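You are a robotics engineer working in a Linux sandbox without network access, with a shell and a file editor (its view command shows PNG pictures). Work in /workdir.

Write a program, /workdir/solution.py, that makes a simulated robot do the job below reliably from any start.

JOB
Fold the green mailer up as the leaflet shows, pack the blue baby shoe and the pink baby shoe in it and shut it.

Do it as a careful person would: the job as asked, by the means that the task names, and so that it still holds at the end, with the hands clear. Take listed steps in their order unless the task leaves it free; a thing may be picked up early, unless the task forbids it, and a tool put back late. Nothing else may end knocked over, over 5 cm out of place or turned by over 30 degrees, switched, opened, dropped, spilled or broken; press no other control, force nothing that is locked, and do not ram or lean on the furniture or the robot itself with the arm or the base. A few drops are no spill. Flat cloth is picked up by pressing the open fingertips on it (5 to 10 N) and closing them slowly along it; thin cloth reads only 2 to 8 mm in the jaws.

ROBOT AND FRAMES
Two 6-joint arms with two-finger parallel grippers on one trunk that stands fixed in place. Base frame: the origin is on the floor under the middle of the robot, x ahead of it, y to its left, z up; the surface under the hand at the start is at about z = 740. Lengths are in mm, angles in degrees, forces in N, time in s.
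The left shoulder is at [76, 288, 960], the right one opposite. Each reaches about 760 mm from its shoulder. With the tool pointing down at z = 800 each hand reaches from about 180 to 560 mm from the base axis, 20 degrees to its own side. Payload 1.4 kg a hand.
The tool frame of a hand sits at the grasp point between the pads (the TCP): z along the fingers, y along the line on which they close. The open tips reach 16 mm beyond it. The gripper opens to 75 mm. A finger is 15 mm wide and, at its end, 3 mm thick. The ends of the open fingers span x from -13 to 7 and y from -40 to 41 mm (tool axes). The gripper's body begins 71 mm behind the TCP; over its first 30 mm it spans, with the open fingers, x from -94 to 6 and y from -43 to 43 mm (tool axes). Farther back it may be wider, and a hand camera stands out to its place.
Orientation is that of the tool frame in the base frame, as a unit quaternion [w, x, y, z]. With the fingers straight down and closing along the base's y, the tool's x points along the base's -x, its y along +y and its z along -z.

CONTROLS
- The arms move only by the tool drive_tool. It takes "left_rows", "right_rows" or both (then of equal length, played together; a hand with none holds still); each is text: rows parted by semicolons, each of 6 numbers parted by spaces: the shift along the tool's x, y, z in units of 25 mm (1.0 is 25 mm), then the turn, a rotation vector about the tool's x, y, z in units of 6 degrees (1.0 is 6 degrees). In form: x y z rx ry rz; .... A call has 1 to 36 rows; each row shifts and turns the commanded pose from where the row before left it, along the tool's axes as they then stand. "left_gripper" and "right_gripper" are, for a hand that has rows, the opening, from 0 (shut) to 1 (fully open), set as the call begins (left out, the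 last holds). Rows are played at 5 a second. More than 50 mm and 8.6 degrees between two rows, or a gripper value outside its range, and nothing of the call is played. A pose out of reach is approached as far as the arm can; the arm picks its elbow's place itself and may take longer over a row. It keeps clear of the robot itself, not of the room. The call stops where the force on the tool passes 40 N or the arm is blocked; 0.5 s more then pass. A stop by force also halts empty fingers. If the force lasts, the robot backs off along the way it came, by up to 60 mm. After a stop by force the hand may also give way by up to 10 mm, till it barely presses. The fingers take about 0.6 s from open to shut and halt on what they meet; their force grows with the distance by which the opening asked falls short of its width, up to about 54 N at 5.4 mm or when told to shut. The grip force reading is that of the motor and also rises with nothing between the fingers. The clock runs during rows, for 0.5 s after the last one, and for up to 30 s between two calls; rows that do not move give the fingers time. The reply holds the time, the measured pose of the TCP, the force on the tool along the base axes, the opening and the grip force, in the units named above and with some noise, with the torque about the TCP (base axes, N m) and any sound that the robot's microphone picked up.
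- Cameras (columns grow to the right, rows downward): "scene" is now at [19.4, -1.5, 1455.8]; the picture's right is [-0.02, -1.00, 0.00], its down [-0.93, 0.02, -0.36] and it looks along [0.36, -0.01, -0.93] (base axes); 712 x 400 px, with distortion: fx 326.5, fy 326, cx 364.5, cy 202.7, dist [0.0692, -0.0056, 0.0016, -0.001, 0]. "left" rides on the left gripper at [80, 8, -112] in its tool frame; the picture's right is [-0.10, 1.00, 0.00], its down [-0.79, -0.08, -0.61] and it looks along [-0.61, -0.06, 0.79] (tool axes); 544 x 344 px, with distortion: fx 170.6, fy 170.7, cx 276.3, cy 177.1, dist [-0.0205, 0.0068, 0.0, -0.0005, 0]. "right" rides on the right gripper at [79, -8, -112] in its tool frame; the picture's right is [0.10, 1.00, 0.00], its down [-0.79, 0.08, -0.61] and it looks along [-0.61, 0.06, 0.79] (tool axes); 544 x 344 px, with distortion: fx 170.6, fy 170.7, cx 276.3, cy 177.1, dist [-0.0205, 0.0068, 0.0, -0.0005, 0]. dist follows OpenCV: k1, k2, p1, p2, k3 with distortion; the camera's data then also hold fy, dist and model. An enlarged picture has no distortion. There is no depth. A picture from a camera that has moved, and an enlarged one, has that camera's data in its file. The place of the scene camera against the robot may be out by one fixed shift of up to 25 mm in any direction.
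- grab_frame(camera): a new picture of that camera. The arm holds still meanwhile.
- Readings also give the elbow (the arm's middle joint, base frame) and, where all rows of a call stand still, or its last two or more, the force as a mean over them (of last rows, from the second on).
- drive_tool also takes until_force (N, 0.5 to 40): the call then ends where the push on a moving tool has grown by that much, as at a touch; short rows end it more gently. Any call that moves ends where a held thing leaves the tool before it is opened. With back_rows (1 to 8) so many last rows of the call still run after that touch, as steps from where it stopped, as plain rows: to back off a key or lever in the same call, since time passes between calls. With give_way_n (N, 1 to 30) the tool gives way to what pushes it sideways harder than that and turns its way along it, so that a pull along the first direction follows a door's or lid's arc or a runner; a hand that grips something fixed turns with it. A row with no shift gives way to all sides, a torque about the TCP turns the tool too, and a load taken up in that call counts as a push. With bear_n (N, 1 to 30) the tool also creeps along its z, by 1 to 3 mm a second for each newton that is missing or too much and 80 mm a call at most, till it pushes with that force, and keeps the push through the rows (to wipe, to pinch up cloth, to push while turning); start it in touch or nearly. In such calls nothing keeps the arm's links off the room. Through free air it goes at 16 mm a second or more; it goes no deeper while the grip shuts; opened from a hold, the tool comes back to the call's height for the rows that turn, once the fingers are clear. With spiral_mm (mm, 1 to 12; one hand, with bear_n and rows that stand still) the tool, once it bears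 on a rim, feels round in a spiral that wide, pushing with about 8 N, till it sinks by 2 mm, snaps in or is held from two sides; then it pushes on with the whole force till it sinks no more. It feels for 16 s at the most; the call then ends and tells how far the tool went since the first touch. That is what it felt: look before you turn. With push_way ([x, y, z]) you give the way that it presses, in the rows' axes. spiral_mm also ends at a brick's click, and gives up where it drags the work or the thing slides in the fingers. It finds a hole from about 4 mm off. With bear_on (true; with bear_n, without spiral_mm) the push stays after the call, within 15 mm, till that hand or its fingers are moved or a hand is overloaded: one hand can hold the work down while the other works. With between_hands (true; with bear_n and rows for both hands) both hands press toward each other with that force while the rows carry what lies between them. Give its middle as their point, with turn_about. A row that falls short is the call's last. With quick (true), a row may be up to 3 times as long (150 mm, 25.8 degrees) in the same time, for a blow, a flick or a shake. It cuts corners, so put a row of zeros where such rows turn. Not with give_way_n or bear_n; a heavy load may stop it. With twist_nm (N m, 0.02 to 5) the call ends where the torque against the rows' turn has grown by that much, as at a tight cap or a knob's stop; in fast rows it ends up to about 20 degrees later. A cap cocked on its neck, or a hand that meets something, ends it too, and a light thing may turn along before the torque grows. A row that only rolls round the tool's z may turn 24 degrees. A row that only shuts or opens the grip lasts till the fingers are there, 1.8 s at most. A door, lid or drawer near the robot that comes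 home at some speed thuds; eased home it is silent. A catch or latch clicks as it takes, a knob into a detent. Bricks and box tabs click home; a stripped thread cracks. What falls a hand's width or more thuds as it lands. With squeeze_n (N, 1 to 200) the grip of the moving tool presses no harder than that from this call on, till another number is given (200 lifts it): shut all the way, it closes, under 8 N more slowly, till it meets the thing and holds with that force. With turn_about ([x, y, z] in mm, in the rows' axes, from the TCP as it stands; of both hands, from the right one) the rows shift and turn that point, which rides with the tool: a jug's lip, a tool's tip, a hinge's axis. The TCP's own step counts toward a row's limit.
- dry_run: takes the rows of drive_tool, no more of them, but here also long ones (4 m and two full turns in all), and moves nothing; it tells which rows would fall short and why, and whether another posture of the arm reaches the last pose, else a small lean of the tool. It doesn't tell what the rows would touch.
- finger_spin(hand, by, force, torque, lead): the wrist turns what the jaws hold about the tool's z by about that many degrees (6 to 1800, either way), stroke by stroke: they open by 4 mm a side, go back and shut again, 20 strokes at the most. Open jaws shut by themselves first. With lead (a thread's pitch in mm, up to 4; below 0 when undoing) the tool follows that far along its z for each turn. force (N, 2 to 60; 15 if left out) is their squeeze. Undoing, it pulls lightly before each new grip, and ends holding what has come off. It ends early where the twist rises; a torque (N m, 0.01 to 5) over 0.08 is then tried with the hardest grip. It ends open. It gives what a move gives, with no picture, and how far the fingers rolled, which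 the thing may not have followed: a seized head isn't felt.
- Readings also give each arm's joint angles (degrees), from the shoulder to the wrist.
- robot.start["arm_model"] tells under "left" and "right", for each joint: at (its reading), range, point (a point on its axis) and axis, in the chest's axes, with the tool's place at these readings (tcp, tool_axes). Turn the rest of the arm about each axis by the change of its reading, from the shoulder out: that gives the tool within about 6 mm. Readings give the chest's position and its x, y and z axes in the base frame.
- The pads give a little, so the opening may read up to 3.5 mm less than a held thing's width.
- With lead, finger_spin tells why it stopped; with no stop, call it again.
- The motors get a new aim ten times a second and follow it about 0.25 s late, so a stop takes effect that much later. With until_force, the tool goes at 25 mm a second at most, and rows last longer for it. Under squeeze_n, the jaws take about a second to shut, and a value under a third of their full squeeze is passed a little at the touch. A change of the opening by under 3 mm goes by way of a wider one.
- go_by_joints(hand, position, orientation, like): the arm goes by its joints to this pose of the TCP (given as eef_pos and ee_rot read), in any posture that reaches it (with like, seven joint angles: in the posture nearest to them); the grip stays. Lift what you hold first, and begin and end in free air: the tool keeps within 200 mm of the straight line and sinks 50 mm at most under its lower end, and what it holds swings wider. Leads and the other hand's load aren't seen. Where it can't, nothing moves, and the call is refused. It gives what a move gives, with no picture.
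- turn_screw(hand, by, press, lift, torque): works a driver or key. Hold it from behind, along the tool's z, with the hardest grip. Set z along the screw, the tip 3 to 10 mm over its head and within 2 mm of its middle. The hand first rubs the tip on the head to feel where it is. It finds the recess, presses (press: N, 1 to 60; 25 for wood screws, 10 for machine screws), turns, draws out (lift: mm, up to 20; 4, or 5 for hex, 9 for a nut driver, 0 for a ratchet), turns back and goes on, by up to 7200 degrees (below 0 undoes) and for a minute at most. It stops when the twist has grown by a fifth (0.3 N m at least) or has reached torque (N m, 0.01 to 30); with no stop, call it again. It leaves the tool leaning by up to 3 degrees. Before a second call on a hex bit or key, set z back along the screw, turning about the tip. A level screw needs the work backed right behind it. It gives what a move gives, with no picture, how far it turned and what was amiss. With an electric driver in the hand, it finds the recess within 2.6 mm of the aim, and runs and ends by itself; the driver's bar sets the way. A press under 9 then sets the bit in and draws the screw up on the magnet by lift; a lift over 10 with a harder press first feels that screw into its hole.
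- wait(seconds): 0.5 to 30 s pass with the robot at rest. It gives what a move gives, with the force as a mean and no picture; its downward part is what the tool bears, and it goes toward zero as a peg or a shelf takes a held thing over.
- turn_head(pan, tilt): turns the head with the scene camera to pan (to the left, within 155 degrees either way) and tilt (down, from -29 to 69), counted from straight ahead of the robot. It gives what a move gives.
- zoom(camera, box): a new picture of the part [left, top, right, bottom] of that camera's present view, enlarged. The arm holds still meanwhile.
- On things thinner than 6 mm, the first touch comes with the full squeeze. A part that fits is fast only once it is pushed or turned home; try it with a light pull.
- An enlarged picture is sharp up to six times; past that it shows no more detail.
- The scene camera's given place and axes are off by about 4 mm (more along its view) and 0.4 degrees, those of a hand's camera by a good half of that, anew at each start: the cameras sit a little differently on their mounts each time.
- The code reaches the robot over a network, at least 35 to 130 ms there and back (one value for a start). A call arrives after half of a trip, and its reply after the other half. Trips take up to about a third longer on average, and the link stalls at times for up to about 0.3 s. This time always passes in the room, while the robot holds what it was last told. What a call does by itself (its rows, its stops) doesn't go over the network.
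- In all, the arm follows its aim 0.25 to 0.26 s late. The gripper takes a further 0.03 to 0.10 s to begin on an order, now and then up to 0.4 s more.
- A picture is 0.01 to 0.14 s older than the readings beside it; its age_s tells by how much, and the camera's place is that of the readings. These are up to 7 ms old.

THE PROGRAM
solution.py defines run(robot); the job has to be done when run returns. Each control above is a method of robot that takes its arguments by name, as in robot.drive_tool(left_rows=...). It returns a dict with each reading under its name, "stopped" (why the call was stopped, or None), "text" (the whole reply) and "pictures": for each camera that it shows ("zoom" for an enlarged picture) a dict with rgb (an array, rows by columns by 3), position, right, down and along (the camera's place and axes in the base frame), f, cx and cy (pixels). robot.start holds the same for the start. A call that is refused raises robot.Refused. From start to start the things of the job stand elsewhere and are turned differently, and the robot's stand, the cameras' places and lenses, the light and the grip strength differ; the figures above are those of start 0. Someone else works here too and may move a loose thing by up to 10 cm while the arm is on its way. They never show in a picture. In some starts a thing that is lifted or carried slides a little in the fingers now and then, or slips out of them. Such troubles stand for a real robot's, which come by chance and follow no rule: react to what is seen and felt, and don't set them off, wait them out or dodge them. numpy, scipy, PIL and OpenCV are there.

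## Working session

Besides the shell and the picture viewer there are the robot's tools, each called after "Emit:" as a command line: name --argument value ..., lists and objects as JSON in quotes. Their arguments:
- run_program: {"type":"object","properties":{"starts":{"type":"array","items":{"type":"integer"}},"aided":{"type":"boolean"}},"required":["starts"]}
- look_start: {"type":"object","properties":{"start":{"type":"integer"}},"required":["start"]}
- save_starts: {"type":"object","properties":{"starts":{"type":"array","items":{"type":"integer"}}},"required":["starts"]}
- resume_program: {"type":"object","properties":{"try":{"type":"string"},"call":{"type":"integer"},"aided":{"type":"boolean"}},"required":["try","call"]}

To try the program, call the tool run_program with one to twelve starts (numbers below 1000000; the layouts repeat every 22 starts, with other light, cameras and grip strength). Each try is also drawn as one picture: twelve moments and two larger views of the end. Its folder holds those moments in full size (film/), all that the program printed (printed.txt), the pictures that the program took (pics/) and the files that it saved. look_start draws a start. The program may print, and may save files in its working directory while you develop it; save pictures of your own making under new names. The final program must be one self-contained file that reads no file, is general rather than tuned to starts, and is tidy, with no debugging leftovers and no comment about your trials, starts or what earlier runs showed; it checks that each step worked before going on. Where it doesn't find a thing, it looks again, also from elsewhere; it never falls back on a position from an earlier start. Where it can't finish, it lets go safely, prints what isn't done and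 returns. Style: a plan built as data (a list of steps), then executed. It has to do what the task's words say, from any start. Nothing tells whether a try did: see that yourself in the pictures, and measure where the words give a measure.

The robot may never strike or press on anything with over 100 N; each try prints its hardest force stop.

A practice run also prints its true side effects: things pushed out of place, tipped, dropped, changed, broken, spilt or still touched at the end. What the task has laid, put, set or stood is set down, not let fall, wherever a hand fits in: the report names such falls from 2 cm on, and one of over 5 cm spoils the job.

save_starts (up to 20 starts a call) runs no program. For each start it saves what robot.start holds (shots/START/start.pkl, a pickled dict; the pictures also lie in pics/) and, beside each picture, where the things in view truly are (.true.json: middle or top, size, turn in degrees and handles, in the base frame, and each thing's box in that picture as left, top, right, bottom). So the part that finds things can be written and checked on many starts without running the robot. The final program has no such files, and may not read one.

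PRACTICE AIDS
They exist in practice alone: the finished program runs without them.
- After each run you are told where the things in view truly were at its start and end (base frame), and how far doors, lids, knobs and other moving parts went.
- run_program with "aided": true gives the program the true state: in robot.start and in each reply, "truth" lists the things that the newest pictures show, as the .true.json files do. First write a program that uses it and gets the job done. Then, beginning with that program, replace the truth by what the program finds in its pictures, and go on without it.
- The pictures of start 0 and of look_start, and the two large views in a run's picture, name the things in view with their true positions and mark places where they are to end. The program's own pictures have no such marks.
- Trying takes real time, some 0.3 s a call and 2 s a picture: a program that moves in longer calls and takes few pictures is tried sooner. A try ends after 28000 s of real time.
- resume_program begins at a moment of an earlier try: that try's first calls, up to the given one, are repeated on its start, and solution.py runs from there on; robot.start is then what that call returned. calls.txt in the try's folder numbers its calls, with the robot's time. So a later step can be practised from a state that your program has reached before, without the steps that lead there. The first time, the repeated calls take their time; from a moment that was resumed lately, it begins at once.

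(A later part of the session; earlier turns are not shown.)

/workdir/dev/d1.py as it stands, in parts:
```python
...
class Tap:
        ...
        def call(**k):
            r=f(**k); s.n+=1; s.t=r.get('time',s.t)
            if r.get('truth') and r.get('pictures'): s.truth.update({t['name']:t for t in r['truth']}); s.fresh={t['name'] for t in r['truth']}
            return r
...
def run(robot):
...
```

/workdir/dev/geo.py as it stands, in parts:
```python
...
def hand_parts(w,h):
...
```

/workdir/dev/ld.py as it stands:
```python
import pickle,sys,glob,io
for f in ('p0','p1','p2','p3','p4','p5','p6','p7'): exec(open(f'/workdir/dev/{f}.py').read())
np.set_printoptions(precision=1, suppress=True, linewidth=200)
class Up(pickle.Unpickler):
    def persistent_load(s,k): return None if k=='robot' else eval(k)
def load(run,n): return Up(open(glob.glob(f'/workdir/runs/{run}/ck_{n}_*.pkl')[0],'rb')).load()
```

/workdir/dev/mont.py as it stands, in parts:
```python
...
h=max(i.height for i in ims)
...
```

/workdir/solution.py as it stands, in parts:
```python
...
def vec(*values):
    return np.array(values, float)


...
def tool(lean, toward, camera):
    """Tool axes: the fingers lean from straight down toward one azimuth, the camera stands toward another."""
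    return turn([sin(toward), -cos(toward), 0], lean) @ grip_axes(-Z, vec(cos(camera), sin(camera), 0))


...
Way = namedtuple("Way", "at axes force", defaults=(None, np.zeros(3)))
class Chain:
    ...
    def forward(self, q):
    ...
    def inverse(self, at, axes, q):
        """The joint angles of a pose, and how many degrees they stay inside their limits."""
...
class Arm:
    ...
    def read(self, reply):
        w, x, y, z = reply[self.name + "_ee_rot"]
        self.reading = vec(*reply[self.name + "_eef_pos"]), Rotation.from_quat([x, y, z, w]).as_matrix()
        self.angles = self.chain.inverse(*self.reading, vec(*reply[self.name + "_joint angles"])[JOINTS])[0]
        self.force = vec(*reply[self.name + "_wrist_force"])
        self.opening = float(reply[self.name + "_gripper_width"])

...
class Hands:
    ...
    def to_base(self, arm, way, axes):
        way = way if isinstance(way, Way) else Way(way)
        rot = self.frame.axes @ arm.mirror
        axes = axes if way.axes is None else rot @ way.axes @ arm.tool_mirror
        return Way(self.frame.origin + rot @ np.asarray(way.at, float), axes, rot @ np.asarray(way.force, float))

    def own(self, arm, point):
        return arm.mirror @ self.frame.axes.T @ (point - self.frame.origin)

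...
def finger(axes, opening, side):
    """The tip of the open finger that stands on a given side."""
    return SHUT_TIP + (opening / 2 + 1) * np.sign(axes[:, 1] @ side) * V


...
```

Emit:
run_program --starts '[3,9,14,17]' --aided true

```text
start 3: the program ran to its end; ended at 494 s after 283 calls; force stops 1, the hardest at 40 N; side effects: none; picture: runs/066_start3/film.png
truly, at the start (base frame, mm): green mailer middle [488.0, -71.0, 741.0], turned 53.0 degrees; blue baby shoe middle [442.0, 264.0, 768.0], turned -112.0 degrees; green mailer inside top [484.0, -68.0, 743.0], turned 53.0 degrees; pink baby shoe middle [348.0, -352.0, 768.0], turned -164.0 degrees; green mailer lid middle [328.0, 49.0, 741.0], turned to -0.0 degrees (shut 90.0, open 0.0); green mailer tuck flap middle [252.0, 106.0, 741.0], turned to -0.0 degrees (shut 90.0, open 0.0); green mailer right lid wing middle [390.0, 133.0, 741.0], turned to 0.0 degrees (shut 90.0, open 0.0); green mailer back wall middle [407.0, -10.0, 741.0], turned to -0.0 degrees (shut 90.0, open 0.0); green mailer left lid wing middle [265.0, -35.0, 741.0], turned to 0.0 degrees (shut 90.0, open 0.0); green mailer right back ear middle [476.0, 80.0, 741.0], turned to 0.0 degrees (shut 90.0, open 0.0); green mailer left back ear middle [340.0, -102.0, 741.0], turned to 0.0 degrees (shut 90.0, open 0.0); green mailer left wall top middle [389.0, -203.0, 741.0], turned to 0.0 degrees (shut 90.0, open 0.0); green mailer left inner wall middle [365.0, -234.0, 741.0], turned to 0.0 degrees (shut 90.0, open 0.0); green mailer left outer wall middle [413.0, -171.0, 741.0], turned to 0.0 degrees (shut 90.0, open 0.0); green mailer right outer wall middle [562.0, 30.0, 741.0], turned to 0.0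 degrees (shut 90.0, open 0.0); green mailer left front ear middle [499.0, -221.0, 741.0], turned to -0.0 degrees (shut 90.0, open 0.0)
truly, at the end (base frame, mm): green mailer middle [390.0, 8.0, 741.0], turned -90.0 degrees; blue baby shoe middle [460.0, 365.0, 768.0], turned -180.0 degrees; green mailer inside top [394.0, 8.0, 743.0], turned -90.0 degrees; pink baby shoe middle [352.0, -380.0, 768.0], turned -179.0 degrees; yellow duster middle [405.0, -650.0, 757.0]; green mailer left inner wall middle [390.0, 211.0, 750.0], turned to 14.0 degrees (shut 90.0, open 0.0); green mailer right inner wall middle [391.0, -195.0, 750.0], turned to 14.3 degrees (shut 90.0, open 0.0); green mailer left wall top middle [390.0, 173.0, 742.0], turned to -0.1 degrees (shut 90.0, open 0.0); green mailer left front ear middle [291.0, 122.0, 742.0], turned to 0.1 degrees (shut 90.0, open 0.0); green mailer right wall top middle [391.0, -157.0, 742.0], turned to -0.1 degrees (shut 90.0, open 0.0); green mailer left outer wall middle [390.0, 133.0, 742.0], turned to 0.0 degrees (shut 90.0, open 0.0); green mailer right front ear middle [291.0, -106.0, 742.0], turned to 0.0 degrees (shut 90.0, open 0.0); green mailer right outer wall middle [391.0, -117.0, 742.0], turned to 0.0 degrees (shut 90.0, open 0.0)
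truly, parts that move: green mailer lid turns from 90 (shut) to 0 (open) degrees: -0 at the start, -0.1 to -0 on the way, -0 at the end; green mailer tuck flap turns from 90 (shut) to 0 (open) degrees: -0 at the start, -0 to 0.3 on the way, 0.2 at the end; green mailer right lid wing turns from 90 (shut) to 0 (open) degrees: 0 at the start, 0 to 0.3 on the way, 0.2 at the end; green mailer back wall turns from 90 (shut) to 0 (open) degrees: -0 at the start, -0 to -0 on the way, 0 at the end; green mailer left lid wing turns from 90 (shut) to 0 (open) degrees: 0 at the start, -0.1 to 34 on the way, 13.2 at the end; green mailer right back ear turns from 90 (shut) to 0 (open) degrees: 0 at the start, 0 to 0.2 on the way, 0.2 at the end; green mailer left back ear turns from 90 (shut) to 0 (open) degrees: 0 at the start, -0.1 to 0.3 on the way, 0.2 at the end; green mailer left wall top turns from 90 (shut) to 0 (open) degrees: 0 at the start, -0.1 to 13 on the way, -0.1 at the end
Trouble in the step 'slide the mailer to that place': a move was cut short (stopped in row 12 (right hand): the force on the tool passed its limit at 40 N (the readings are from after the stop); the commanded pose is now the measured one).
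Trouble in the step 'lift the edge of the front flap': it measures front 2 degrees.
Trouble in the step 'lift the edge of the front flap': it measures front 2 degrees.
Trouble in the step 'lift the edge of the front flap': it measures front 1 degrees.
gave up at 7

start 9: the program ran to its end; ended at 540 s after 279 calls; force stops 0; side effects: none; picture: runs/066_start9/film.png
truly, at the start (base frame, mm): green mailer middle [436.0, 136.0, 741.0], turned -122.0 degrees; blue baby shoe middle [297.0, 466.0, 768.0], turned -146.0 degrees; green mailer inside top [440.0, 134.0, 743.0], turned -122.0 degrees; pink baby shoe middle [372.0, -291.0, 768.0], turned 63.0 degrees; yellow duster middle [305.0, -550.0, 757.0]; green mailer front wall middle [351.0, 189.0, 741.0], turned to 0.0 degrees (shut 90.0, open 0.0); green mailer left front ear middle [412.0, 285.0, 741.0], turned to -0.0 degrees (shut 90.0, open 0.0); green mailer right front ear middle [292.0, 91.0, 741.0], turned to -0.0 degrees (shut 90.0, open 0.0); green mailer left outer wall middle [502.0, 243.0, 741.0], turned to 0.0 degrees (shut 90.0, open 0.0); green mailer left wall top middle [523.0, 277.0, 741.0], turned to 0.0 degrees (shut 90.0, open 0.0); green mailer right outer wall middle [371.0, 30.0, 741.0], turned to 0.0 degrees (shut 90.0, open 0.0); green mailer left inner wall middle [543.0, 310.0, 741.0], turned to 0.0 degrees (shut 90.0, open 0.0); green mailer right wall top middle [350.0, -4.0, 741.0], turned to 0.0 degrees (shut 90.0, open 0.0); green mailer back wall middle [522.0, 84.0, 741.0], turned to -0.0 degrees (shut 90.0, open 0.0); leaflet middle [636.0, -323.0, 873.0], turned -71.0 degrees; green mailer left back ear middle [581.0, 181.0, 741.0], turned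 to 0.0 degrees (shut 90.0, open 0.0)
truly, at the end (base frame, mm): green mailer middle [377.0, 85.0, 742.0], turned -90.0 degrees; blue baby shoe middle [297.0, 466.0, 768.0], turned -146.0 degrees; green mailer inside top [381.0, 85.0, 743.0], turned -90.0 degrees; pink baby shoe middle [387.0, -299.0, 768.0], turned -2.0 degrees; yellow duster middle [305.0, -550.0, 757.0]; green mailer left inner wall middle [378.0, 288.0, 750.0], turned to 14.3 degrees (shut 90.0, open 0.0); green mailer left lid wing middle [427.0, 188.0, 875.0], turned to 14.8 degrees (shut 90.0, open 0.0); green mailer left wall top middle [378.0, 250.0, 742.0], turned to -0.1 degrees (shut 90.0, open 0.0); green mailer left front ear middle [283.0, 199.0, 759.0], turned to 0.0 degrees (shut 90.0, open 0.0); green mailer left outer wall middle [378.0, 210.0, 742.0], turned to 0.0 degrees (shut 90.0, open 0.0); green mailer left back ear middle [447.0, 198.0, 776.0], turned to -7.3 degrees (shut 90.0, open 0.0); leaflet middle [636.0, -323.0, 873.0], turned -71.0 degrees; green mailer tuck flap middle [416.0, 84.0, 969.0], turned to 0.0 degrees (shut 90.0, open 0.0); green mailer right inner wall middle [376.0, -118.0, 753.0], turned to 16.9 degrees (shut 90.0, open 0.0); green mailer lid middle [433.0, 84.0, 876.0], turned to 13.3 degrees (shut 90.0, open 0.0); green mailer front wall middle [282.0, 85.0, 759.0], turned to 29.6 degrees (shut 90.0, open 0.0)
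truly, parts that move: green mailer front wall turns from 90 (shut) to 0 (open) degrees: 0 at the start, 0 to 65 on the way, 29.6 at the end; green mailer left front ear turns from 90 (shut) to 0 (open) degrees: -0 at the start, -0 to 0.1 on the way, 0 at the end; green mailer right front ear turns from 90 (shut) to 0 (open) degrees: -0 at the start, -0 to 0.7 on the way, 0.6 at the end; green mailer left outer wall turns from 90 (shut) to 0 (open) degrees: 0 at the start, -0.1 to 0 on the way, 0 at the end; green mailer left wall top turns from 90 (shut) to 0 (open) degrees: 0 at the start, -0.2 to 12.9 on the way, -0.1 at the end; green mailer right outer wall turns from 90 (shut) to 0 (open) degrees: 0 at the start, -0.1 to 0.1 on the way, -0 at the end; green mailer left inner wall turns from 90 (shut) to 0 (open) degrees: 0 at the start, 0 to 38.7 on the way, 14.3 at the end; green mailer right wall top turns from 90 (shut) to 0 (open) degrees: 0 at the start, -0.1 to 12.6 on the way, 1.2 at the end
Trouble in the step 'lift the edge of the front flap': it measures front 2 degrees.
Trouble in the step 'fold the front wall up': a move was cut short (left hand out of reach, approached as far as the arm can: row 24 (row 24: the arm would meet the robot's body; short by 27.0 mm and 0.0 degrees)).
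Trouble in the step 'fold the front wall up': a move was cut short (left hand out of reach, approached as far as the arm can: row 24 (row 24: the arm would meet the robot's body; short by 26.0 mm and 0.0 degrees)).
Trouble in the step 'fold the front wall up': a move was cut short (left hand out of reach, approached as far as the arm can: row 23 (row 23: the arm would meet the robot's body; short by 3.0 mm and 0.0 degrees)).
gave up at 10

start 14: the program ran to its end; ended at 499 s after 274 calls; force stops 1, the hardest at 40 N; side effects: none; picture: runs/066_start14/film.png
truly, at the start (base frame, mm): green mailer middle [502.0, -160.0, 741.0], turned 19.0 degrees; blue baby shoe middle [343.0, 278.0, 768.0], turned -44.0 degrees; green mailer inside top [500.0, -156.0, 743.0], turned 19.0 degrees; pink baby shoe middle [305.0, -538.0, 768.0], turned -23.0 degrees; yellow duster middle [355.0, -700.0, 757.0]; green mailer left lid wing middle [337.0, -6.0, 741.0], turned to 0.0 degrees (shut 90.0, open 0.0); green mailer left back ear middle [362.0, -104.0, 741.0], turned to 0.0 degrees (shut 90.0, open 0.0); green mailer lid middle [436.0, 28.0, 741.0], turned to -0.0 degrees (shut 90.0, open 0.0); green mailer tuck flap middle [405.0, 118.0, 741.0], turned to -0.0 degrees (shut 90.0, open 0.0); green mailer back wall middle [469.0, -65.0, 741.0], turned to -0.0 degrees (shut 90.0, open 0.0); green mailer left wall top middle [346.0, -214.0, 741.0], turned to 0.0 degrees (shut 90.0, open 0.0); green mailer left inner wall middle [309.0, -227.0, 741.0], turned to 0.0 degrees (shut 90.0, open 0.0); green mailer left outer wall middle [384.0, -201.0, 741.0], turned to 0.0 degrees (shut 90.0, open 0.0); green mailer right lid wing middle [535.0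, 63.0, 741.0], turned to 0.0 degrees (shut 90.0, open 0.0); green mailer right back ear middle [577.0, -29.0, 741.0], turned to 0.0 degrees (shut 90.0, open 0.0); green mailer left front ear middle [427.0, -291.0, 741.0], turned to -0.0 degrees (shut 90.0, open 0.0)
truly, at the end (base frame, mm): green mailer middle [391.0, 6.0, 741.0], turned -90.0 degrees; blue baby shoe middle [472.0, 336.0, 768.0], turned -1.0 degrees; green mailer inside top [395.0, 6.0, 743.0], turned -90.0 degrees; pink baby shoe middle [305.0, -538.0, 768.0], turned -23.0 degrees; yellow duster middle [355.0, -700.0, 757.0]; green mailer right inner wall middle [391.0, -197.0, 750.0], turned to 13.8 degrees (shut 90.0, open 0.0); green mailer left inner wall middle [390.0, 209.0, 749.0], turned to 12.9 degrees (shut 90.0, open 0.0); green mailer right wall top middle [391.0, -159.0, 742.0], turned to -0.0 degrees (shut 90.0, open 0.0); green mailer left wall top middle [390.0, 171.0, 742.0], turned to -0.1 degrees (shut 90.0, open 0.0); leaflet middle [655.0, -570.0, 873.0], turned -75.0 degrees; green mailer right front ear middle [296.0, -108.0, 759.0], turned to 0.0 degrees (shut 90.0, open 0.0); green mailer left front ear middle [296.0, 119.0, 759.0], turned to 0.1 degrees (shut 90.0, open 0.0); green mailer right outer wall middle [391.0, -119.0, 742.0], turned to 0.0 degrees (shut 90.0, open 0.0); green mailer left outer wall middle [390.0, 131.0, 742.0], turned to 0.0 degrees (shut 90.0, open 0.0); green mailer right back ear middle [490.0, -108.0, 742.0], turned to 0.2 degrees (shut 90.0, open 0.0)
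truly, parts that move: green mailer left lid wing turns from 90 (shut) to 0 (open) degrees: 0 at the start, 0 to 33.4 on the way, 13.4 at the end; green mailer left back ear turns from 90 (shut) to 0 (open) degrees: 0 at the start, 0 to 0.2 on the way, 0.1 at the end; green mailer lid turns from 90 (shut) to 0 (open) degrees: -0 at the start, -0 to 0.1 on the way, -0 at the end; green mailer tuck flap turns from 90 (shut) to 0 (open) degrees: -0 at the start, -0 to 0.2 on the way, 0.2 at the end; green mailer back wall turns from 90 (shut) to 0 (open) degrees: -0 at the start, -0.1 to -0 on the way, 0 at the end; green mailer left wall top turns from 90 (shut) to 0 (open) degrees: 0 at the start, -0.2 to 13.6 on the way, -0.1 at the end; green mailer left inner wall turns from 90 (shut) to 0 (open) degrees: 0 at the start, 0 to 35.6 on the way, 12.9 at the end; green mailer left outer wall turns from 90 (shut) to 0 (open) degrees: 0 at the start, 0 to 0 on the way, 0 at the end
Trouble in the step 'lift the edge of the front flap': it measures front 4 degrees.
Trouble in the step 'lift the back wall': a move was cut short (stopped in row 2 (left hand): the arm was blocked; the commanded pose is now the measured one).
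Trouble in the step 'lift the back wall': a move was cut short (stopped in row 8 (left hand): the force on the tool passed its limit at 40 N (the readings are from after the stop); the commanded pose is now the measured one).
Trouble in the step 'lift the back wall': a move was cut short (stopped in row 2 (left hand): the arm was blocked; the commanded pose is now the measured one).
gave up at 8

start 17: the program ran to its end; ended at 626 s after 301 calls; force stops 0; side effects: none; picture: runs/066_start17/film.png
truly, at the start (base frame, mm): green mailer middle [486.0, 44.0, 741.0], turned 129.0 degrees; blue baby shoe middle [528.0, 386.0, 768.0], turned -147.0 degrees; green mailer inside top [483.0, 41.0, 743.0], turned 129.0 degrees; pink baby shoe middle [592.0, -239.0, 768.0], turned 32.0 degrees; yellow duster middle [455.0, -500.0, 757.0]; green mailer tuck flap middle [257.0, -141.0, 741.0], turned to -0.0 degrees (shut 90.0, open 0.0); green mailer left lid wing middle [397.0, -163.0, 741.0], turned to 0.0 degrees (shut 90.0, open 0.0); green mailer right inner wall middle [358.0, 203.0, 741.0], turned to 0.0 degrees (shut 90.0, open 0.0); green mailer right wall top middle [383.0, 172.0, 741.0], turned to 0.0 degrees (shut 90.0, open 0.0); green mailer lid middle [331.0, -82.0, 741.0], turned to -0.0 degrees (shut 90.0, open 0.0); green mailer left back ear middle [481.0, -107.0, 741.0], turned to 0.0 degrees (shut 90.0, open 0.0); green mailer right outer wall middle [408.0, 141.0, 741.0], turned to 0.0 degrees (shut 90.0, open 0.0)
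truly, at the end (base frame, mm): green mailer middle [390.0, 13.0, 742.0], turned -90.0 degrees; blue baby shoe middle [476.0, 378.0, 768.0], turned -179.0 degrees; green mailer inside top [394.0, 13.0, 743.0], turned -90.0 degrees; pink baby shoe middle [474.0, -343.0, 768.0], turned 0.0 degrees; yellow duster middle [455.0, -500.0, 757.0]; green mailer left inner wall middle [391.0, 216.0, 750.0], turned to 14.0 degrees (shut 90.0, open 0.0); green mailer right inner wall middle [389.0, -190.0, 751.0], turned to 14.2 degrees (shut 90.0, open 0.0); green mailer left wall top middle [391.0, 177.0, 742.0], turned to -0.1 degrees (shut 90.0, open 0.0); green mailer left front ear middle [347.0, 114.0, 779.0], turned to 56.7 degrees (shut 90.0, open 0.0); green mailer left lid wing middle [458.0, 116.0, 877.0], turned to 14.5 degrees (shut 90.0, open 0.0); green mailer left outer wall middle [391.0, 138.0, 742.0], turned to 0.0 degrees (shut 90.0, open 0.0); green mailer right wall top middle [390.0, -152.0, 742.0], turned to 1.3 degrees (shut 90.0, open 0.0); green mailer right front ear middle [316.0, -100.0, 776.0], turned to -10.3 degrees (shut 90.0, open 0.0); green mailer left back ear middle [463.0, 126.0, 776.0], turned to -9.9 degrees (shut 90.0, open 0.0); green mailer right lid wing middle [464.0, -92.0, 877.0], turned to 0.2 degrees (shut 90.0, open 0.0); green mailer right outer wall middle [390.0, -112.0, 742.0], turned to -0.0 degrees (shut 90.0, open 0.0)
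truly, parts that move: green mailer tuck flap turns from 90 (shut) to 0 (open) degrees: -0 at the start, -0 to 0.1 on the way, 0 at the end; green mailer left lid wing turns from 90 (shut) to 0 (open) degrees: 0 at the start, 0 to 34.6 on the way, 14.5 at the end; green mailer right inner wall turns from 90 (shut) to 0 (open) degrees: 0 at the start, -0.2 to 38.6 on the way, 14.2 at the end; green mailer right wall top turns from 90 (shut) to 0 (open) degrees: 0 at the start, -0.1 to 12.5 on the way, 1.3 at the end; green mailer lid turns from 90 (shut) to 0 (open) degrees: -0 at the start, -0 to 14.7 on the way, 1.3 at the end; green mailer left back ear turns from 90 (shut) to 0 (open) degrees: 0 at the start, -23.7 to 0.2 on the way, -9.9 at the end; green mailer right outer wall turns from 90 (shut) to 0 (open) degrees: 0 at the start, -0.1 to 0.1 on the way, -0 at the end; green mailer right front ear turns from 90 (shut) to 0 (open) degrees: -0 at the start, -24 to 0.4 on the way, -10.3 at the end
Trouble in the step 'turn the left front ear inward': it measures left front ear -1 degrees.
Trouble in the step 'turn the left front ear inward': it measures left front ear -1 degrees.
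Trouble in the step 'turn the left front ear inward': it measures left front ear -1 degrees.
gave up at 11
```

```bash
cd /workdir/runs; for s in 3 9 14 17; do echo == $s; grep -v -e errors -e '^find' -e '^learn' 066_start$s/log.txt | tr -s ' ' | cut -c1-210 | head -60; done
```

```text
== 3
 front 242.0 left 420.0 route [[436.0, -28.0, 53.0], [436.0, -28.0, 53.0], [436.0, -28.0, -90.0], [456.0, 12.0, -90.0]] gap 96 [('pink', [344.0, -345.0], 198), ('blue', [443.0, 264.0], 251)]
 picked [ 341.1 -344.6 740. ] 197 [348.0, -352.0, 768.0]
 [57] r aim [354.6 -48.9 33. ] err [ 0.5 1.2 -3.3] F [-0.1 -0.3 -1.9] w36
 set down [ 344. -368. 851.]
 picked [440.9 260.2 740. ] 250 [442.0, 264.0, 768.0]
 [72] l aim [250.2 50.9 33. ] err [-0.5 0.9 -5. ] F [-0.5 0.1 -1.3] w36
 set down [456. 368. 848.]
set aside the shoes that are in th [80 141s] 487,-68,53 d(-1,3,-0)
 FAILED slide the mailer to that place :: a move was cut short (stopped in row 12 (right hand): the force on the tool passed its limit at 40 N (the readings are from after the stop); the comma ['slide_blank:115
 [86] l aim [190.9 -1.9 0.6] err [0. 0. 0.] F [0.6 2.9 2.7] w0
 [86] r aim [194.4 -91.6 1.5] err [0. 0. 0.] F [ 0.6 -2.1 0.9] w0
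 peek [87 152s] 487,-68,53 d(15,20,25)
 front 242.0 left 420.0 route [[441.0, -27.0, 28.0], [441.0, -27.0, 28.0], [441.0, -27.0, -90.0], [456.0, 12.0, -90.0]] gap 93 [('pink', [348.0, -372.0], 184), ('blue', [461.0, 365.0], 183)]
set aside the shoes that are in th [96 160s] 472,-85,28 d(-0,3,-0)
 stroke [441.2 -27.4 -16.5] [445.1 -28.9 -4.8]
 stroke [443.6 -28.3 -37.5] [446.7 -28.9 -28.9]
 stroke [443.5 -28.1 -63.9] [446.7 -27.6 -55.9]
 stroke [440.5 -27.4 -94.7] [451.7 -28.1 -82.7]
 stroke [437.7 -27.2 -92.4] [446. -27.1 -88.3]
 stroke [458.7 21.6 -90.4] [453.2 10.2 -90.2]
slide the mailer to that place [142 242s] 388,10,-90 d(1,3,-0)
lift the edge of the right inner f [158 270s] 389,8,-90 d(2,2,0) Rinn=13/14
lift the edge of the left inner fl [177 305s] 389,9,-90 d(2,3,0) Linn=14/14
lift the edge of the left wing fla [195 339s] 389,10,-90 d(1,3,0) Lwin=12/13
 FAILED lift the edge of the front flap :: it measures front 2 degrees [] [216 379s] 390,10,-90 d(1,3,0)
 [216] l aim [229.8 -20.3 125. ] err [ 4.3 -3.9 -0.7] F [-0.6 -1.4 0.8] w60
 [216] r aim [-44.5 49.5 5. ] err [ 1. -14. -9.6] F [ 3.7 3.5 23.3] w0
 peek [217 379s] 390,10,-90 d(1,3,0)
 FAILED lift the edge of the front flap :: it measures front 2 degrees [] [244 429s] 390,11,-90 d(1,3,-0)
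 [244] l aim [229.8 -20.6 125. ] err [ 4.3 -4.3 -1.2] F [-1.4 -2.4 0.1] w60
 [244] r aim [-44.6 49.6 5. ] err [ 1.6 -13.3 -9.1] F [ 2.6 3.1 22.1] w0
 peek [245 429s] 390,11,-90 d(1,3,-0)
 FAILED lift the edge of the front flap :: it measures front 1 degrees [] [272 479s] 391,11,-90 d(1,3,-0)
 [272] l aim [229.9 -19.8 125. ] err [ 3.3 -3. -1.1] F [ 0.1 -1.1 0.7] w60
 [272] r aim [-44.8 50.1 5. ] err [ 1.4 -15.5 -9.6] F [ 2.4 3. 22.9] w0
 peek [273 479s] 391,11,-90 d(1,3,-0)
== 9
 front 166.0 left 504.0 route [[473.0, 93.0, -121.0], [480.0, 140.0, -121.0], [480.0, 140.0, -90.0], [419.0, 68.0, -90.0]] gap 16 [('pink', [354.0, -294.0], 424), ('blue', [277.0, 449.0], 39)]
 picked [ 355.3 -298.2 740. ] 65 [372.0, -291.0, 768.0]
 [57] r aim [308.2 -34.7 33. ] err [ 0.2 2.3 -4.1] F [-0.5 0. -2.4] w34
 set down [ 368. -304. 848.]
set aside the shoes that are in th [65 108s] 417,126,-121 d(-19,-10,1)
 stroke [ 481.7 150.7 -121.2] [ 476.9 138.7 -121.7]
 stroke [480.4 140.2 -85.5] [470.2 133.1 -96.5]
 stroke [483.4 142.4 -87.7] [478.2 136.9 -92.4]
 stroke [409.6 57.5 -89.6] [426.5 76.7 -90.6]
 stroke [413.7 62.5 -89.6] [421.3 69.8 -90.3]
slide the mailer to that place [105 176s] 356,70,-90 d(-19,-10,1)
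lift the edge of the right inner f [123 207s] 357,70,-90 d(-18,-10,1) Rinn=16/17
lift the edge of the left inner fl [141 241s] 357,71,-90 d(-18,-9,1) Linn=13/14
lift the edge of the left wing fla [159 276s] 357,71,-90 d(-19,-10,1) Lwin=9/11
 FAILED lift the edge of the front flap :: it measures front 2 degrees [] [177 314s] 358,72,-90 d(-18,-10,1)
 [177] l aim [229.9 -19.9 125. ] err [ 4.2 1. -2.9] F [-1.4 -1.5 -0.5] w60
 [177] r aim [-44.2 49.4 5. ] err [ 0.2 -13.1 -7.4] F [ 2.4 2.7 22.1] w0
 peek [178 314s] 358,72,-90 d(-18,-10,1)
lift the edge of the front flap [201 360s] 358,73,-90 d(-18,-10,1) fro=30/30
lift the back wall [221 397s] 359,75,-90 d(-18,-9,1) bac=32/31
fold the back wall up [236 445s] 359,75,-90 d(-18,-9,0) bac=97/87 RBear=0/-7 Lwin=6/15
 FAILED fold the front wall up :: a move was cut short (left hand out of reach, approached as far as the arm can: row 24 (row 24: the arm would meet the robot's body; short by 27.0 mm ['fold_front:1239', 'trave
 [237] l aim [ 29.6 -146.1 49.7] err [0. 0. 0.] F [ 0.2 -0.4 1.5] w0
 [237] r aim [148.8 -0.4 3.2] err [ 5.6 -5.2 -7.1] F [ 2.4 0.9 22.6] w0
 peek [238 454s] 359,75,-90 d(-18,-9,0) lid=1/13
 FAILED fold the front wall up :: a move was cut short (left hand out of reach, approached as far as the arm can: row 24 (row 24: the arm would meet the robot's body; short by 26.0 mm ['fold_front:1239', 'trave
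 [253] l aim [ 30.2 -143.9 50.2] err [0. 0. 0.] F [0.1 0.2 1. ] w0
 [253] r aim [148. 0.1 3.2] err [ 5.9 -6.2 -8.1] F [ 3. 0.5 25.9] w0
 peek [254 488s] 359,75,-90 d(-18,-10,0)
 FAILED fold the front wall up :: a move was cut short (left hand out of reach, approached as far as the arm can: row 23 (row 23: the arm would meet the robot's body; short by 3.0 mm a ['fold_front:1239', 'trav
 [268] l aim [ 33.5 -145.2 50.5] err [0. 0. 0.] F [-0.1 0.1 0.8] w0
 [268] r aim [148.2 -0.1 3.2] err [ 5.2 -3.6 -6.8] F [ 1. -0.1 21.2] w0
 peek [269 521s] 359,76,-90 d(-18,-9,0)
== 14
 front 190.0 left 368.0 route [[474.0, -92.0, 19.0], [446.0, 6.0, 19.0], [446.0, 6.0, -90.0], [446.0, 6.0, -90.0]] gap 85 [('blue', [337.0, 277.0], 317), ('pink', [300.0, -524.0], 337)]
 picked [337.1 281.8 740. ] 316 [343.0, 278.0, 768.0]
 [58] l aim [271.8 -52.9 33. ] err [ 0.8 2.3 -5.6] F [-1.8 0.7 -1.4] w35
 set down [464. 336. 848.]
set aside the shoes that are in th [66 111s] 495,-153,19 d(-7,7,0)
 stroke [441.5 20.9 19.1] [444.1 6.5 18.2]
 stroke [444.7 6.4 -22.7] [445.4 8. -13.2]
 stroke [445.6 7. -56.7] [448.4 9.8 -44.4]
 stroke [446.9 7.8 -71. ] [448.1 14.6 -64.1]
 stroke [445.4 5. -94.1] [442.4 8.7 -85.5]
 stroke [447.5 5.1 -92.3] [447.2 6.9 -89.1]
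slide the mailer to that place [113 193s] 382,6,-89 d(-5,5,-0)
lift the edge of the right inner f [130 223s] 382,5,-89 d(-5,5,-0) Rinn=13/14
lift the edge of the left inner fl [148 257s] 383,6,-89 d(-5,5,-0) Linn=12/13
lift the edge of the left wing fla [167 293s] 383,7,-89 d(-6,5,-0) Lwin=11/12
 FAILED lift the edge of the front flap :: it measures front 4 degrees [] [187 333s] 383,8,-89 d(-6,5,-0) fro=4/3
 [187] l aim [229.1 -21.2 125. ] err [ 3.7 -0.9 -4.5] F [-0.7 -1.6 -0.2] w60
 [187] r aim [-44.4 49.9 5. ] err [ 2.3 -7.1 -10.2] F [ 4.7 4.1 22.1] w0
 peek [188 333s] 383,8,-89 d(-6,5,-0)
lift the edge of the front flap [212 381s] 383,9,-90 d(-6,5,0) fro=29/29
 FAILED lift the back wall :: a move was cut short (stopped in row 2 (left hand): the arm was blocked; the commanded pose is now the measured one) ['lift_back:1208', 'touch:474', 'settle:463', 'follow:418'] [22
 [221] l aim [151.2 218.6 23.5] err [0. 0. 0.] F [ 0.8 2.8 -0.8] w75
 [221] r aim [ 49.8 -20.2 5.3] err [ 0.7 -2.4 -1.8] F [ 2.6 -2.7 8.3] w0
 peek [222 399s] 384,9,-90 d(-5,5,0)
 FAILED lift the back wall :: a move was cut short (stopped in row 8 (left hand): the force on the tool passed its limit at 40 N (the readings are from after the stop); the command ['lift_back:1209', 'move:384'
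 [245] l aim [128.5 228.1 33.2] err [0. 0. 0.] F [-1.1 -4.4 1.9] w75
 [245] r aim [ 50.1 -20.1 5.3] err [-1.6 -2.2 -1.9] F [ 4.1 -2.4 9. ] w0
 peek [246 443s] 384,9,-90 d(-6,5,0)
 FAILED lift the back wall :: a move was cut short (stopped in row 2 (left hand): the arm was blocked; the commanded pose is now the measured one) ['lift_back:1208', 'touch:474', 'settle:463', 'follow:418'] [26
 [264] l aim [152. 211.9 14.7] err [0. 0. 0.] F [ 0.7 1.9 -1.4] w75
 [264] r aim [ 50.1 -20.1 5.3] err [-2.9 -1. -1.7] F [ 4.4 -3. 9.3] w0
 peek [265 480s] 385,10,-90 d(-5,5,0)
== 17
 front 294.0 left 572.0 route [[439.0, 12.0, -231.0], [440.0, 40.0, -231.0], [440.0, 40.0, -90.0], [458.0, 21.0, -90.0]] gap 88 [('pink', [591.0, -225.0], 32), ('blue', [532.0, 390.0], 34)]
 picked [ 592.3 -227.5 740. ] 33 [592.0, -239.0, 768.0]
 [58] r aim [237.5 202.3 33. ] err [ 1.5 1.4 -5.5] F [ 0.3 -0. -2.3] w35
 set down [ 445.7 -314.9 843.4]
 picked [531.8 386.1 740. ] 214 [528.0, 386.0, 768.0]
 [74] l aim [376.1 141.8 33. ] err [ 1. 2.6 -5.7] F [ 0.8 0.5 -1.3] w34
 set down [464.8 382.5 849.6]
set aside the shoes that are in th [81 143s] 490,53,129 d(4,9,-0)
 stroke [439.4 20. 168.9] [438.8 19.4 161.5]
 stroke [439.2 27.2 202.6] [442.8 27. 193.3]
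 stroke [441.2 34.4 236.7] [443.1 28.8 225.5]
 stroke [441.3 35.4 251.5] [441.1 35.8 245.6]
 stroke [439.8 40.7 273.9] [435.5 39.4 264.9]
 stroke [464.9 15.7 271.5] [456.7 19.3 269.9]
slide the mailer to that place [131 231s] 392,19,270 d(4,9,-0)
lift the edge of the right inner f [149 263s] 392,19,270 d(4,10,-0) Rinn=15/14
lift the edge of the left inner fl [168 298s] 392,19,270 d(4,10,0) Linn=14/14
lift the edge of the left wing fla [186 334s] 392,19,270 d(4,9,0) Lwin=12/12
lift the edge of the front flap [205 373s] 393,21,270 d(4,10,-0) fro=25/29
lift the back wall [223 408s] 393,21,270 d(4,9,0) bac=32/32
fold the back wall up [239 457s] 393,21,270 d(4,9,0) bac=86/86 RBear=0/-10 Lwin=15/15
fold the front wall up [246 491s] 395,22,270 d(5,10,-0) fro=85/87 RFear=0/-10 LFear=0/-10
 FAILED turn the left front ear inward :: it measures left front ear -1 degrees [] [251 508s] 394,22,270 d(4,10,-0) fro=36/87 LFear=-1/54 LBear=-10/0
 [251] l aim [229.7 -19.7 125. ] err [-3.6 -3.1 1.8] F [ 0.3 0.1 -1.8] w0
 [251] r aim [148.6 0. 3.2] err [ 4.5 -6.8 -7.9] F [-0. 1.1 25.3] w0
 peek [252 508s] 394,22,270 d(4,10,-0)
 FAILED turn the left front ear inward :: it measures left front ear -1 degrees [] [271 555s] 395,22,270 d(5,10,-0) LBear=-10/-10
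 [271] l aim [230. -20.1 125. ] err [-3.1 -4.5 1.6] F [-0.1 0.5 -1.4] w0
 [271] r aim [148.1 0.2 3.2] err [ 5. -6.9 -7.7] F [ 0.5 1.4 24.7] w0
 peek [272 555s] 395,22,270 d(5,10,-0)
 FAILED turn the left front ear inward :: it measures left front ear -1 degrees [] [290 602s] 395,22,270 d(5,9,-0) fro=36/83
 [290] l aim [230. -20.1 125. ] err [-2.5 -4.1 2.4] F [ 0.4 -0.2 -0.7] w0
 [290] r aim [148.1 0.2 3.2] err [ 4.2 -4.9 -7. ] F [-0.7 2. 21.4] w0
 peek [291 602s] 395,22,270 d(5,9,-0)
```

```bash
cd /workdir/runs; ls 066_start17/pics | grep png | tail -12 | tr '\n' ' '; ls 066_start14/film | tr '\n' ' '; cat ../dev/mont.py; python3 ../dev/mont.py 2 700 066_start14/film/$(ls 066_start14/film | sed -n 11p) $(ls 066_start14/pics/*zoom.png | tail -1) $(ls 066_start17/pics/*zoom.png | tail -2|head -1) $(ls 066_start3/pics/*zoom.png | tail -1)
```

```text
288_zoom.png 293_zoom.png 294_zoom.png 301_zoom.png 309_zoom.png 315_zoom.png 316_zoom.png 322_zoom.png 330_zoom.png 335_zoom.png 336_zoom.png 343_zoom.png 00_0s.png 01_24s.png 02_49s.png 03_76s.png 04_89s.png 05_115s.png 06_157s.png 07_199s.png 08_247s.png 09_307s.png 10_403s.png 11_499s.png #!/usr/bin/env python3
import sys,glob
from PIL import Image,ImageDraw
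# mont.py cols width files...
c=int(sys.argv[1]); w=int(sys.argv[2]); fs=[f for a in sys.argv[3:] for f in sorted(glob.glob(a))]
ims=[Image.open(f).convert('RGB') for f in fs]
ims=[i.resize((w,int(i.height*w/i.width)),Image.LANCZOS) for i in ims]
h=max(i.height for i in ims)
W=Image.new('RGB',(w*c,h*((len(ims)+c-1)//c)))
for k,(i,f) in enumerate(zip(ims,fs)):
    ImageDraw.Draw(i).text((3,3),f.split('/')[-1],fill=(255,255,0)); W.paste(i,(w*(k%c),h*(k//c)))
W.save('/workdir/pics/m.png'); print(W.size,len(fs))
(1400, 874) 4
```

View /workdir/pics/m.png

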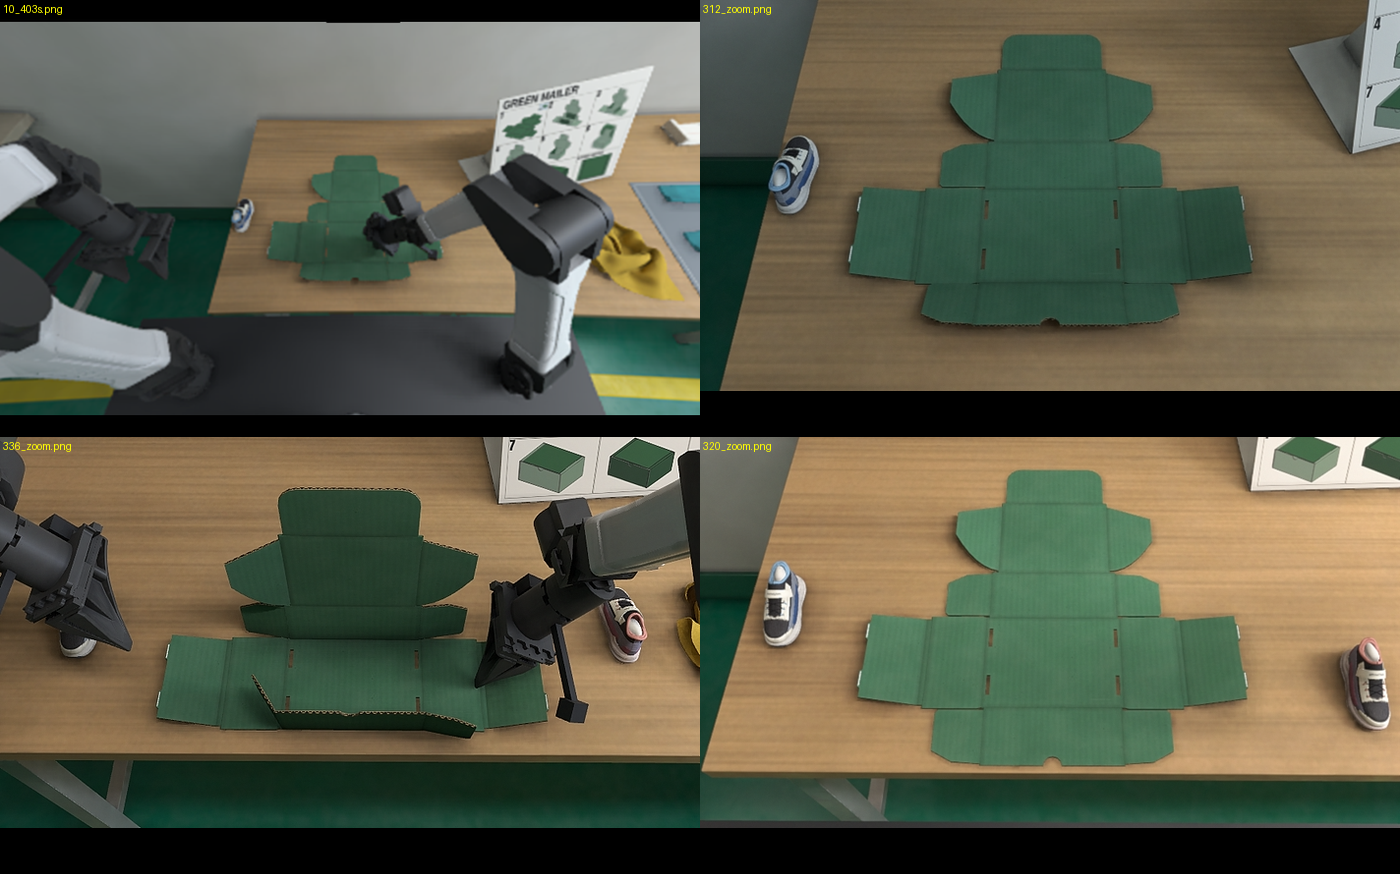

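```bash
cd /workdir/dev; cat t16.py; cat t17.py; cat geo.py | head -50; grep -n "def pry" -A32 e.py | head -60; grep -n "front" e.py | head -20
```

```text
exec(open('/workdir/dev/fake.py').read().split("if __name__")[0])
A=vec; rot=turn; exec(open('/workdir/dev/geo.py').read())
if sys.argv[1]=='ik':
  for x in (345,370,395,420):
    for y in (-30,0,40,80):
        play(x,y); print(x,y,[(k[:22],*v[:3]) for k,v in worst().items() if v[0]<8 and k!='park'])
else:
    play(395,0); M=Mailer(395,0,-90); pts=[]; H={}
    for n,a,m,j,tcp,axes,w,folds in LOG:
        if n=='park': continue
        k=(round(w),a)
        if k not in H: H[k]=np.vstack([np.vstack([p[list(e)].mean(0) for e in edges(p)]+[p]) for p in hand_parts(w,a).values()]+[cyl((-44,0),45,-260,-185)])
        pts.append((H[k]@axes.T+tcp-M.origin)@M.axes)
    pts=np.vstack(pts); im=np.full((700,1100,3),255,np.uint8)
    for zmax,c in ((270,(210,210,210)),(150,(150,200,255)),(66,(255,60,60))):
        for u,v,z in pts[pts[:,2]<zmax]: cv2.circle(im,(int(u+550),int(400-v)),2,c,-1)
    for u,v,z in RIMS.at: cv2.circle(im,(int(u+550),int(400-v)),1,(0,120,0),-1)
    for k in range(-500,501,100): im[::4,k+550]=0
    for k in range(-200,301,100): im[400-k,::4]=0
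    for Zn in (LOW_ZONE,HIGH_ZONE): cv2.polylines(im,[np.int32(Zn*[1,-1]+[550,400])],False,(0,0,0),1)
    cv2.imwrite('/workdir/pics/m.png',im[:,:,::-1])
exec(open('/workdir/dev/fake.py').read().split("if __name__")[0])
A=vec; rot=turn; exec(open('/workdir/dev/geo.py').read())
play(395,0); M=Mailer(395,0,-90); W={}
for n,a,m,j,tcp,axes,w,folds in LOG:
    parts=hand_parts(w,a); parts['wrist']=cyl((-44,0),40,-240,-185)
    for k,p in parts.items():
        P=p@axes.T+tcp; P=P[(P[:,2]<915)]
        if len(P) and P[:,0].min()<W.get((n,a),(215,))[0]: W[n,a]=(P[:,0].min(),k,P[P[:,0].argmin()],tcp)
for k,v in W.items(): print(k,*v[1:])
from scipy.spatial import ConvexHull
def boxp(x0,x1,y0,y1,z0,z1): return np.array([[x,y,z] for x in (x0,x1) for y in (y0,y1) for z in (z0,z1)],float)
def cyl(c,r,z0,z1,n=10): return np.array([[c[0]+r*np.cos(a),c[1]+r*np.sin(a),z] for a in np.arange(n)*2*np.pi/n for z in (z0,z1)])
def hand_parts(w,h):
    P={}
    for s,n in ((1,'f+'),(-1,'f-')):
        prof=[(16,-7,5,2.5),(-8,-28,6,8),(-56,-70,6,27),(-68,-78,6,27)]
        for k,(a,b) in enumerate(zip(prof,prof[1:])):
            P[n+str(k)]=np.array([[x,s*(w/2+y),z] for z,x0,x1,t in (a,b) for x in (x0,x1) for y in (0,t)],float)
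    P['body']=boxp(-94,6,-max(43,w/2+27),max(43,w/2+27),-80,-68)
    P['body2']=boxp(-88,0,-43,43,-101,-80)
    P['motor']=cyl((-44,0),30,-185,-101)
    y=8 if h=='left' else -8
    Rc=rot([0,1,0],-37.7)
    P['cam']=boxp(-14,14,-14,14,-26,2)@Rc.T+A(80,y,-112)
    P['stalk']=np.r_[boxp(-16,-15,-4,4,-137,-127),boxp(80,81,y-4,y+4,-127,-117)]
    return P
def edges(pts):
    H=ConvexHull(pts,qhull_options='QJ'); E=set()
    for i,(s,nb) in enumerate(zip(H.simplices,H.neighbors)):
        for k in range(3):
            if H.equations[i,:3]@H.equations[nb[k],:3]<0.999: E.add(tuple(sorted(np.delete(s,k))))
    return E
28:def front2(job,top,hold):
33:    now=h.frame.folds['front']
67:def right_front(job,arm):
70:    now=min(h.frame.folds['front']-10,70)
151:    h=job.hands; W=48; T=lambda l: turn(U,l)@turn(V,22)@tool(0,90,0); front=SHUT_TIP+(W/2+1)*V*-np.sign(T(30)[1,1]); arm.work_with(front)
```

```bash
cd /workdir/dev; cat > t20.py <<'E'
exec(open('ld.py').read()); A=vec; rot=turn; exec(open('geo.py').read())
job=load('066_start14',8); h=job.hands; L=h.left; print(job.shoes['blue'], h.own(L,job.shoes['blue'].at), L.errors)
axes=tool(62,165,-105); tip=finger(axes,75,-Z)
for at in (vec(152,210,13),vec(114,210,3)):
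    w=h.to_base(L,Way(at,axes),None); tcp=w.at-w.axes@(L.tool_mirror@tip)
    q,m=L.true_chain.inverse(tcp,w.axes,L.chain.zero); print('q',q,m,L.chain.limits.T)
    print([h.own(L,p) for p in L.true_chain.forward(q)[2]])
    for k,p in hand_parts(75,'left').items():
        P=np.array([h.own(L,x) for x in p@w.axes.T+tcp]); print(k,P[P[:,2].argmin()],end='; ')
    print()
E
python3 t20.py; python3 mont.py 2 700 ../runs/066_start14/film.png; tail -32 ../runs/066_start14/calls.txt | tr '\n' ' '; grep -n "def pry" -A22 ../runs/04[0-9]_start12/solution.py | head -0; grep -ln "def pry" ../runs/0[2-5]*/solution.py | tail -3
```

```text
Shoe(colour='blue', at=array([464., 336., 740.]), heading=np.float64(360.0)) [327.   81.3   0. ] [  0.2  -0.4   1.4  -5.9   0.8   2.9 -16.6   0.1   2.5   0.6  -0.   -4.   -4.9  -1.7   0.2  -3.8  -0.1   0.   -0. ]
q [-1.2 85.8 27.1 47.  29.8 25.7] 25.12273575400615 [[-148.  -88.    2.  -88.    2. -118.]
 [ 173.  118.  175.   88.  178.  118.]]
[array([ 291.9, -339.3,  181.5]), array([ 291.9, -319.3,  222.4]), array([295.7, -60.2, 243.3]), array([300. , 183.2, 199.6]), array([301.6, 250.3, 149.3]), array([271.1, 222.6, 116. ])]
f+0 [154.2 215.6  11.7]; f+1 [182.6 229.7  18.1]; f+2 [243.1 257.   23.8]; f-0 [119.1 225.   80.1]; f-1 [145.  239.8  91.4]; f-2 [196.8 269.4 113.9]; body [259.5 277.5  29.5]; body2 [258.4 271.6  54.1]; motor [256.  217.1  76.7]; cam [221.5  97.3  82.9]; stalk [232.4 104.6  98.8]; 
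q [ 2.7 83.9 34.2 36.1 31.6 32.4] 29.60971647985106 [[-148.  -88.    2.  -88.    2. -118.]
 [ 173.  118.  175.   88.  178.  118.]]
[array([ 291.9, -339.3,  181.5]), array([ 290.5, -319.3,  222.4]), array([276.5, -61.4, 251.8]), array([264.5, 176.8, 186.2]), array([261.2, 248.4, 142.7]), array([233.1, 222.6, 106. ])]
f+0 [116.2 215.6   1.7]; f+1 [144.6 229.7   8.1]; f+2 [205.1 257.   13.8]; f-0 [ 81.1 225.   70.1]; f-1 [107.  239.8  81.4]; f-2 [158.8 269.4 103.9]; body [221.5 277.5  19.5]; body2 [220.4 271.6  44.1]; motor [218.  217.1  66.7]; cam [183.5  97.3  72.9]; stalk [194.4 104.6  88.8]; 
(1400, 546) 1
243 439.2 s drive_tool 244 440.5 s drive_tool 245 443.0 s drive_tool 246 443.0 s zoom 247 444.5 s drive_tool 248 447.5 s drive_tool 249 449.7 s drive_tool 250 451.3 s drive_tool 251 454.7 s drive_tool 252 454.8 s zoom 253 461.0 s drive_tool 254 463.6 s drive_tool 255 466.8 s drive_tool 256 468.4 s drive_tool 257 469.9 s drive_tool 258 471.5 s drive_tool 259 473.1 s drive_tool 260 474.3 s drive_tool 261 474.3 s zoom 262 477.5 s drive_tool 263 478.7 s drive_tool 264 480.2 s drive_tool 265 480.3 s zoom 266 484.0 s drive_tool 267 487.0 s drive_tool 268 488.6 s drive_tool 269 492.0 s drive_tool 270 492.1 s zoom 271 496.2 s drive_tool 272 497.1 s drive_tool 273 497.9 s drive_tool 274 498.9 s drive_tool ../runs/057_start12/solution.py
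../runs/058_start12/solution.py
../runs/059_start12/solution.py
```

```bash
cd /workdir/dev; cat > pic.py <<'E'
#!/usr/bin/env python3
# pic.py RUN cols width call... : montage of the pictures taken at those calls
import sys,glob,subprocess
d=glob.glob(f'/workdir/runs/{sys.argv[1]}')[0]
calls=[int(l.split()[0]) for l in open(d+'/calls.txt') if l.split()[-1] in('zoom','grab_frame')]
fs=sorted(glob.glob(d+'/pics/*.png')); fs=[f for f in fs if not f.split('/')[-1].startswith('000')]
z=[f for f in fs if 'zoom' in f]; zc=[int(l.split()[0]) for l in open(d+'/calls.txt') if l.split()[-1]=='zoom']
M=dict(zip(zc[::-1],z[::-1]))
if __name__=='__main__': subprocess.run(['python3','/workdir/dev/mont.py',*sys.argv[2:4],*[M[min(M,key=lambda k:abs(k-int(c)))] for c in sys.argv[4:]]])
E
chmod +x pic.py; ./pic.py 066_start14 2 700 222 246
```

```text
(1400, 391) 2
```

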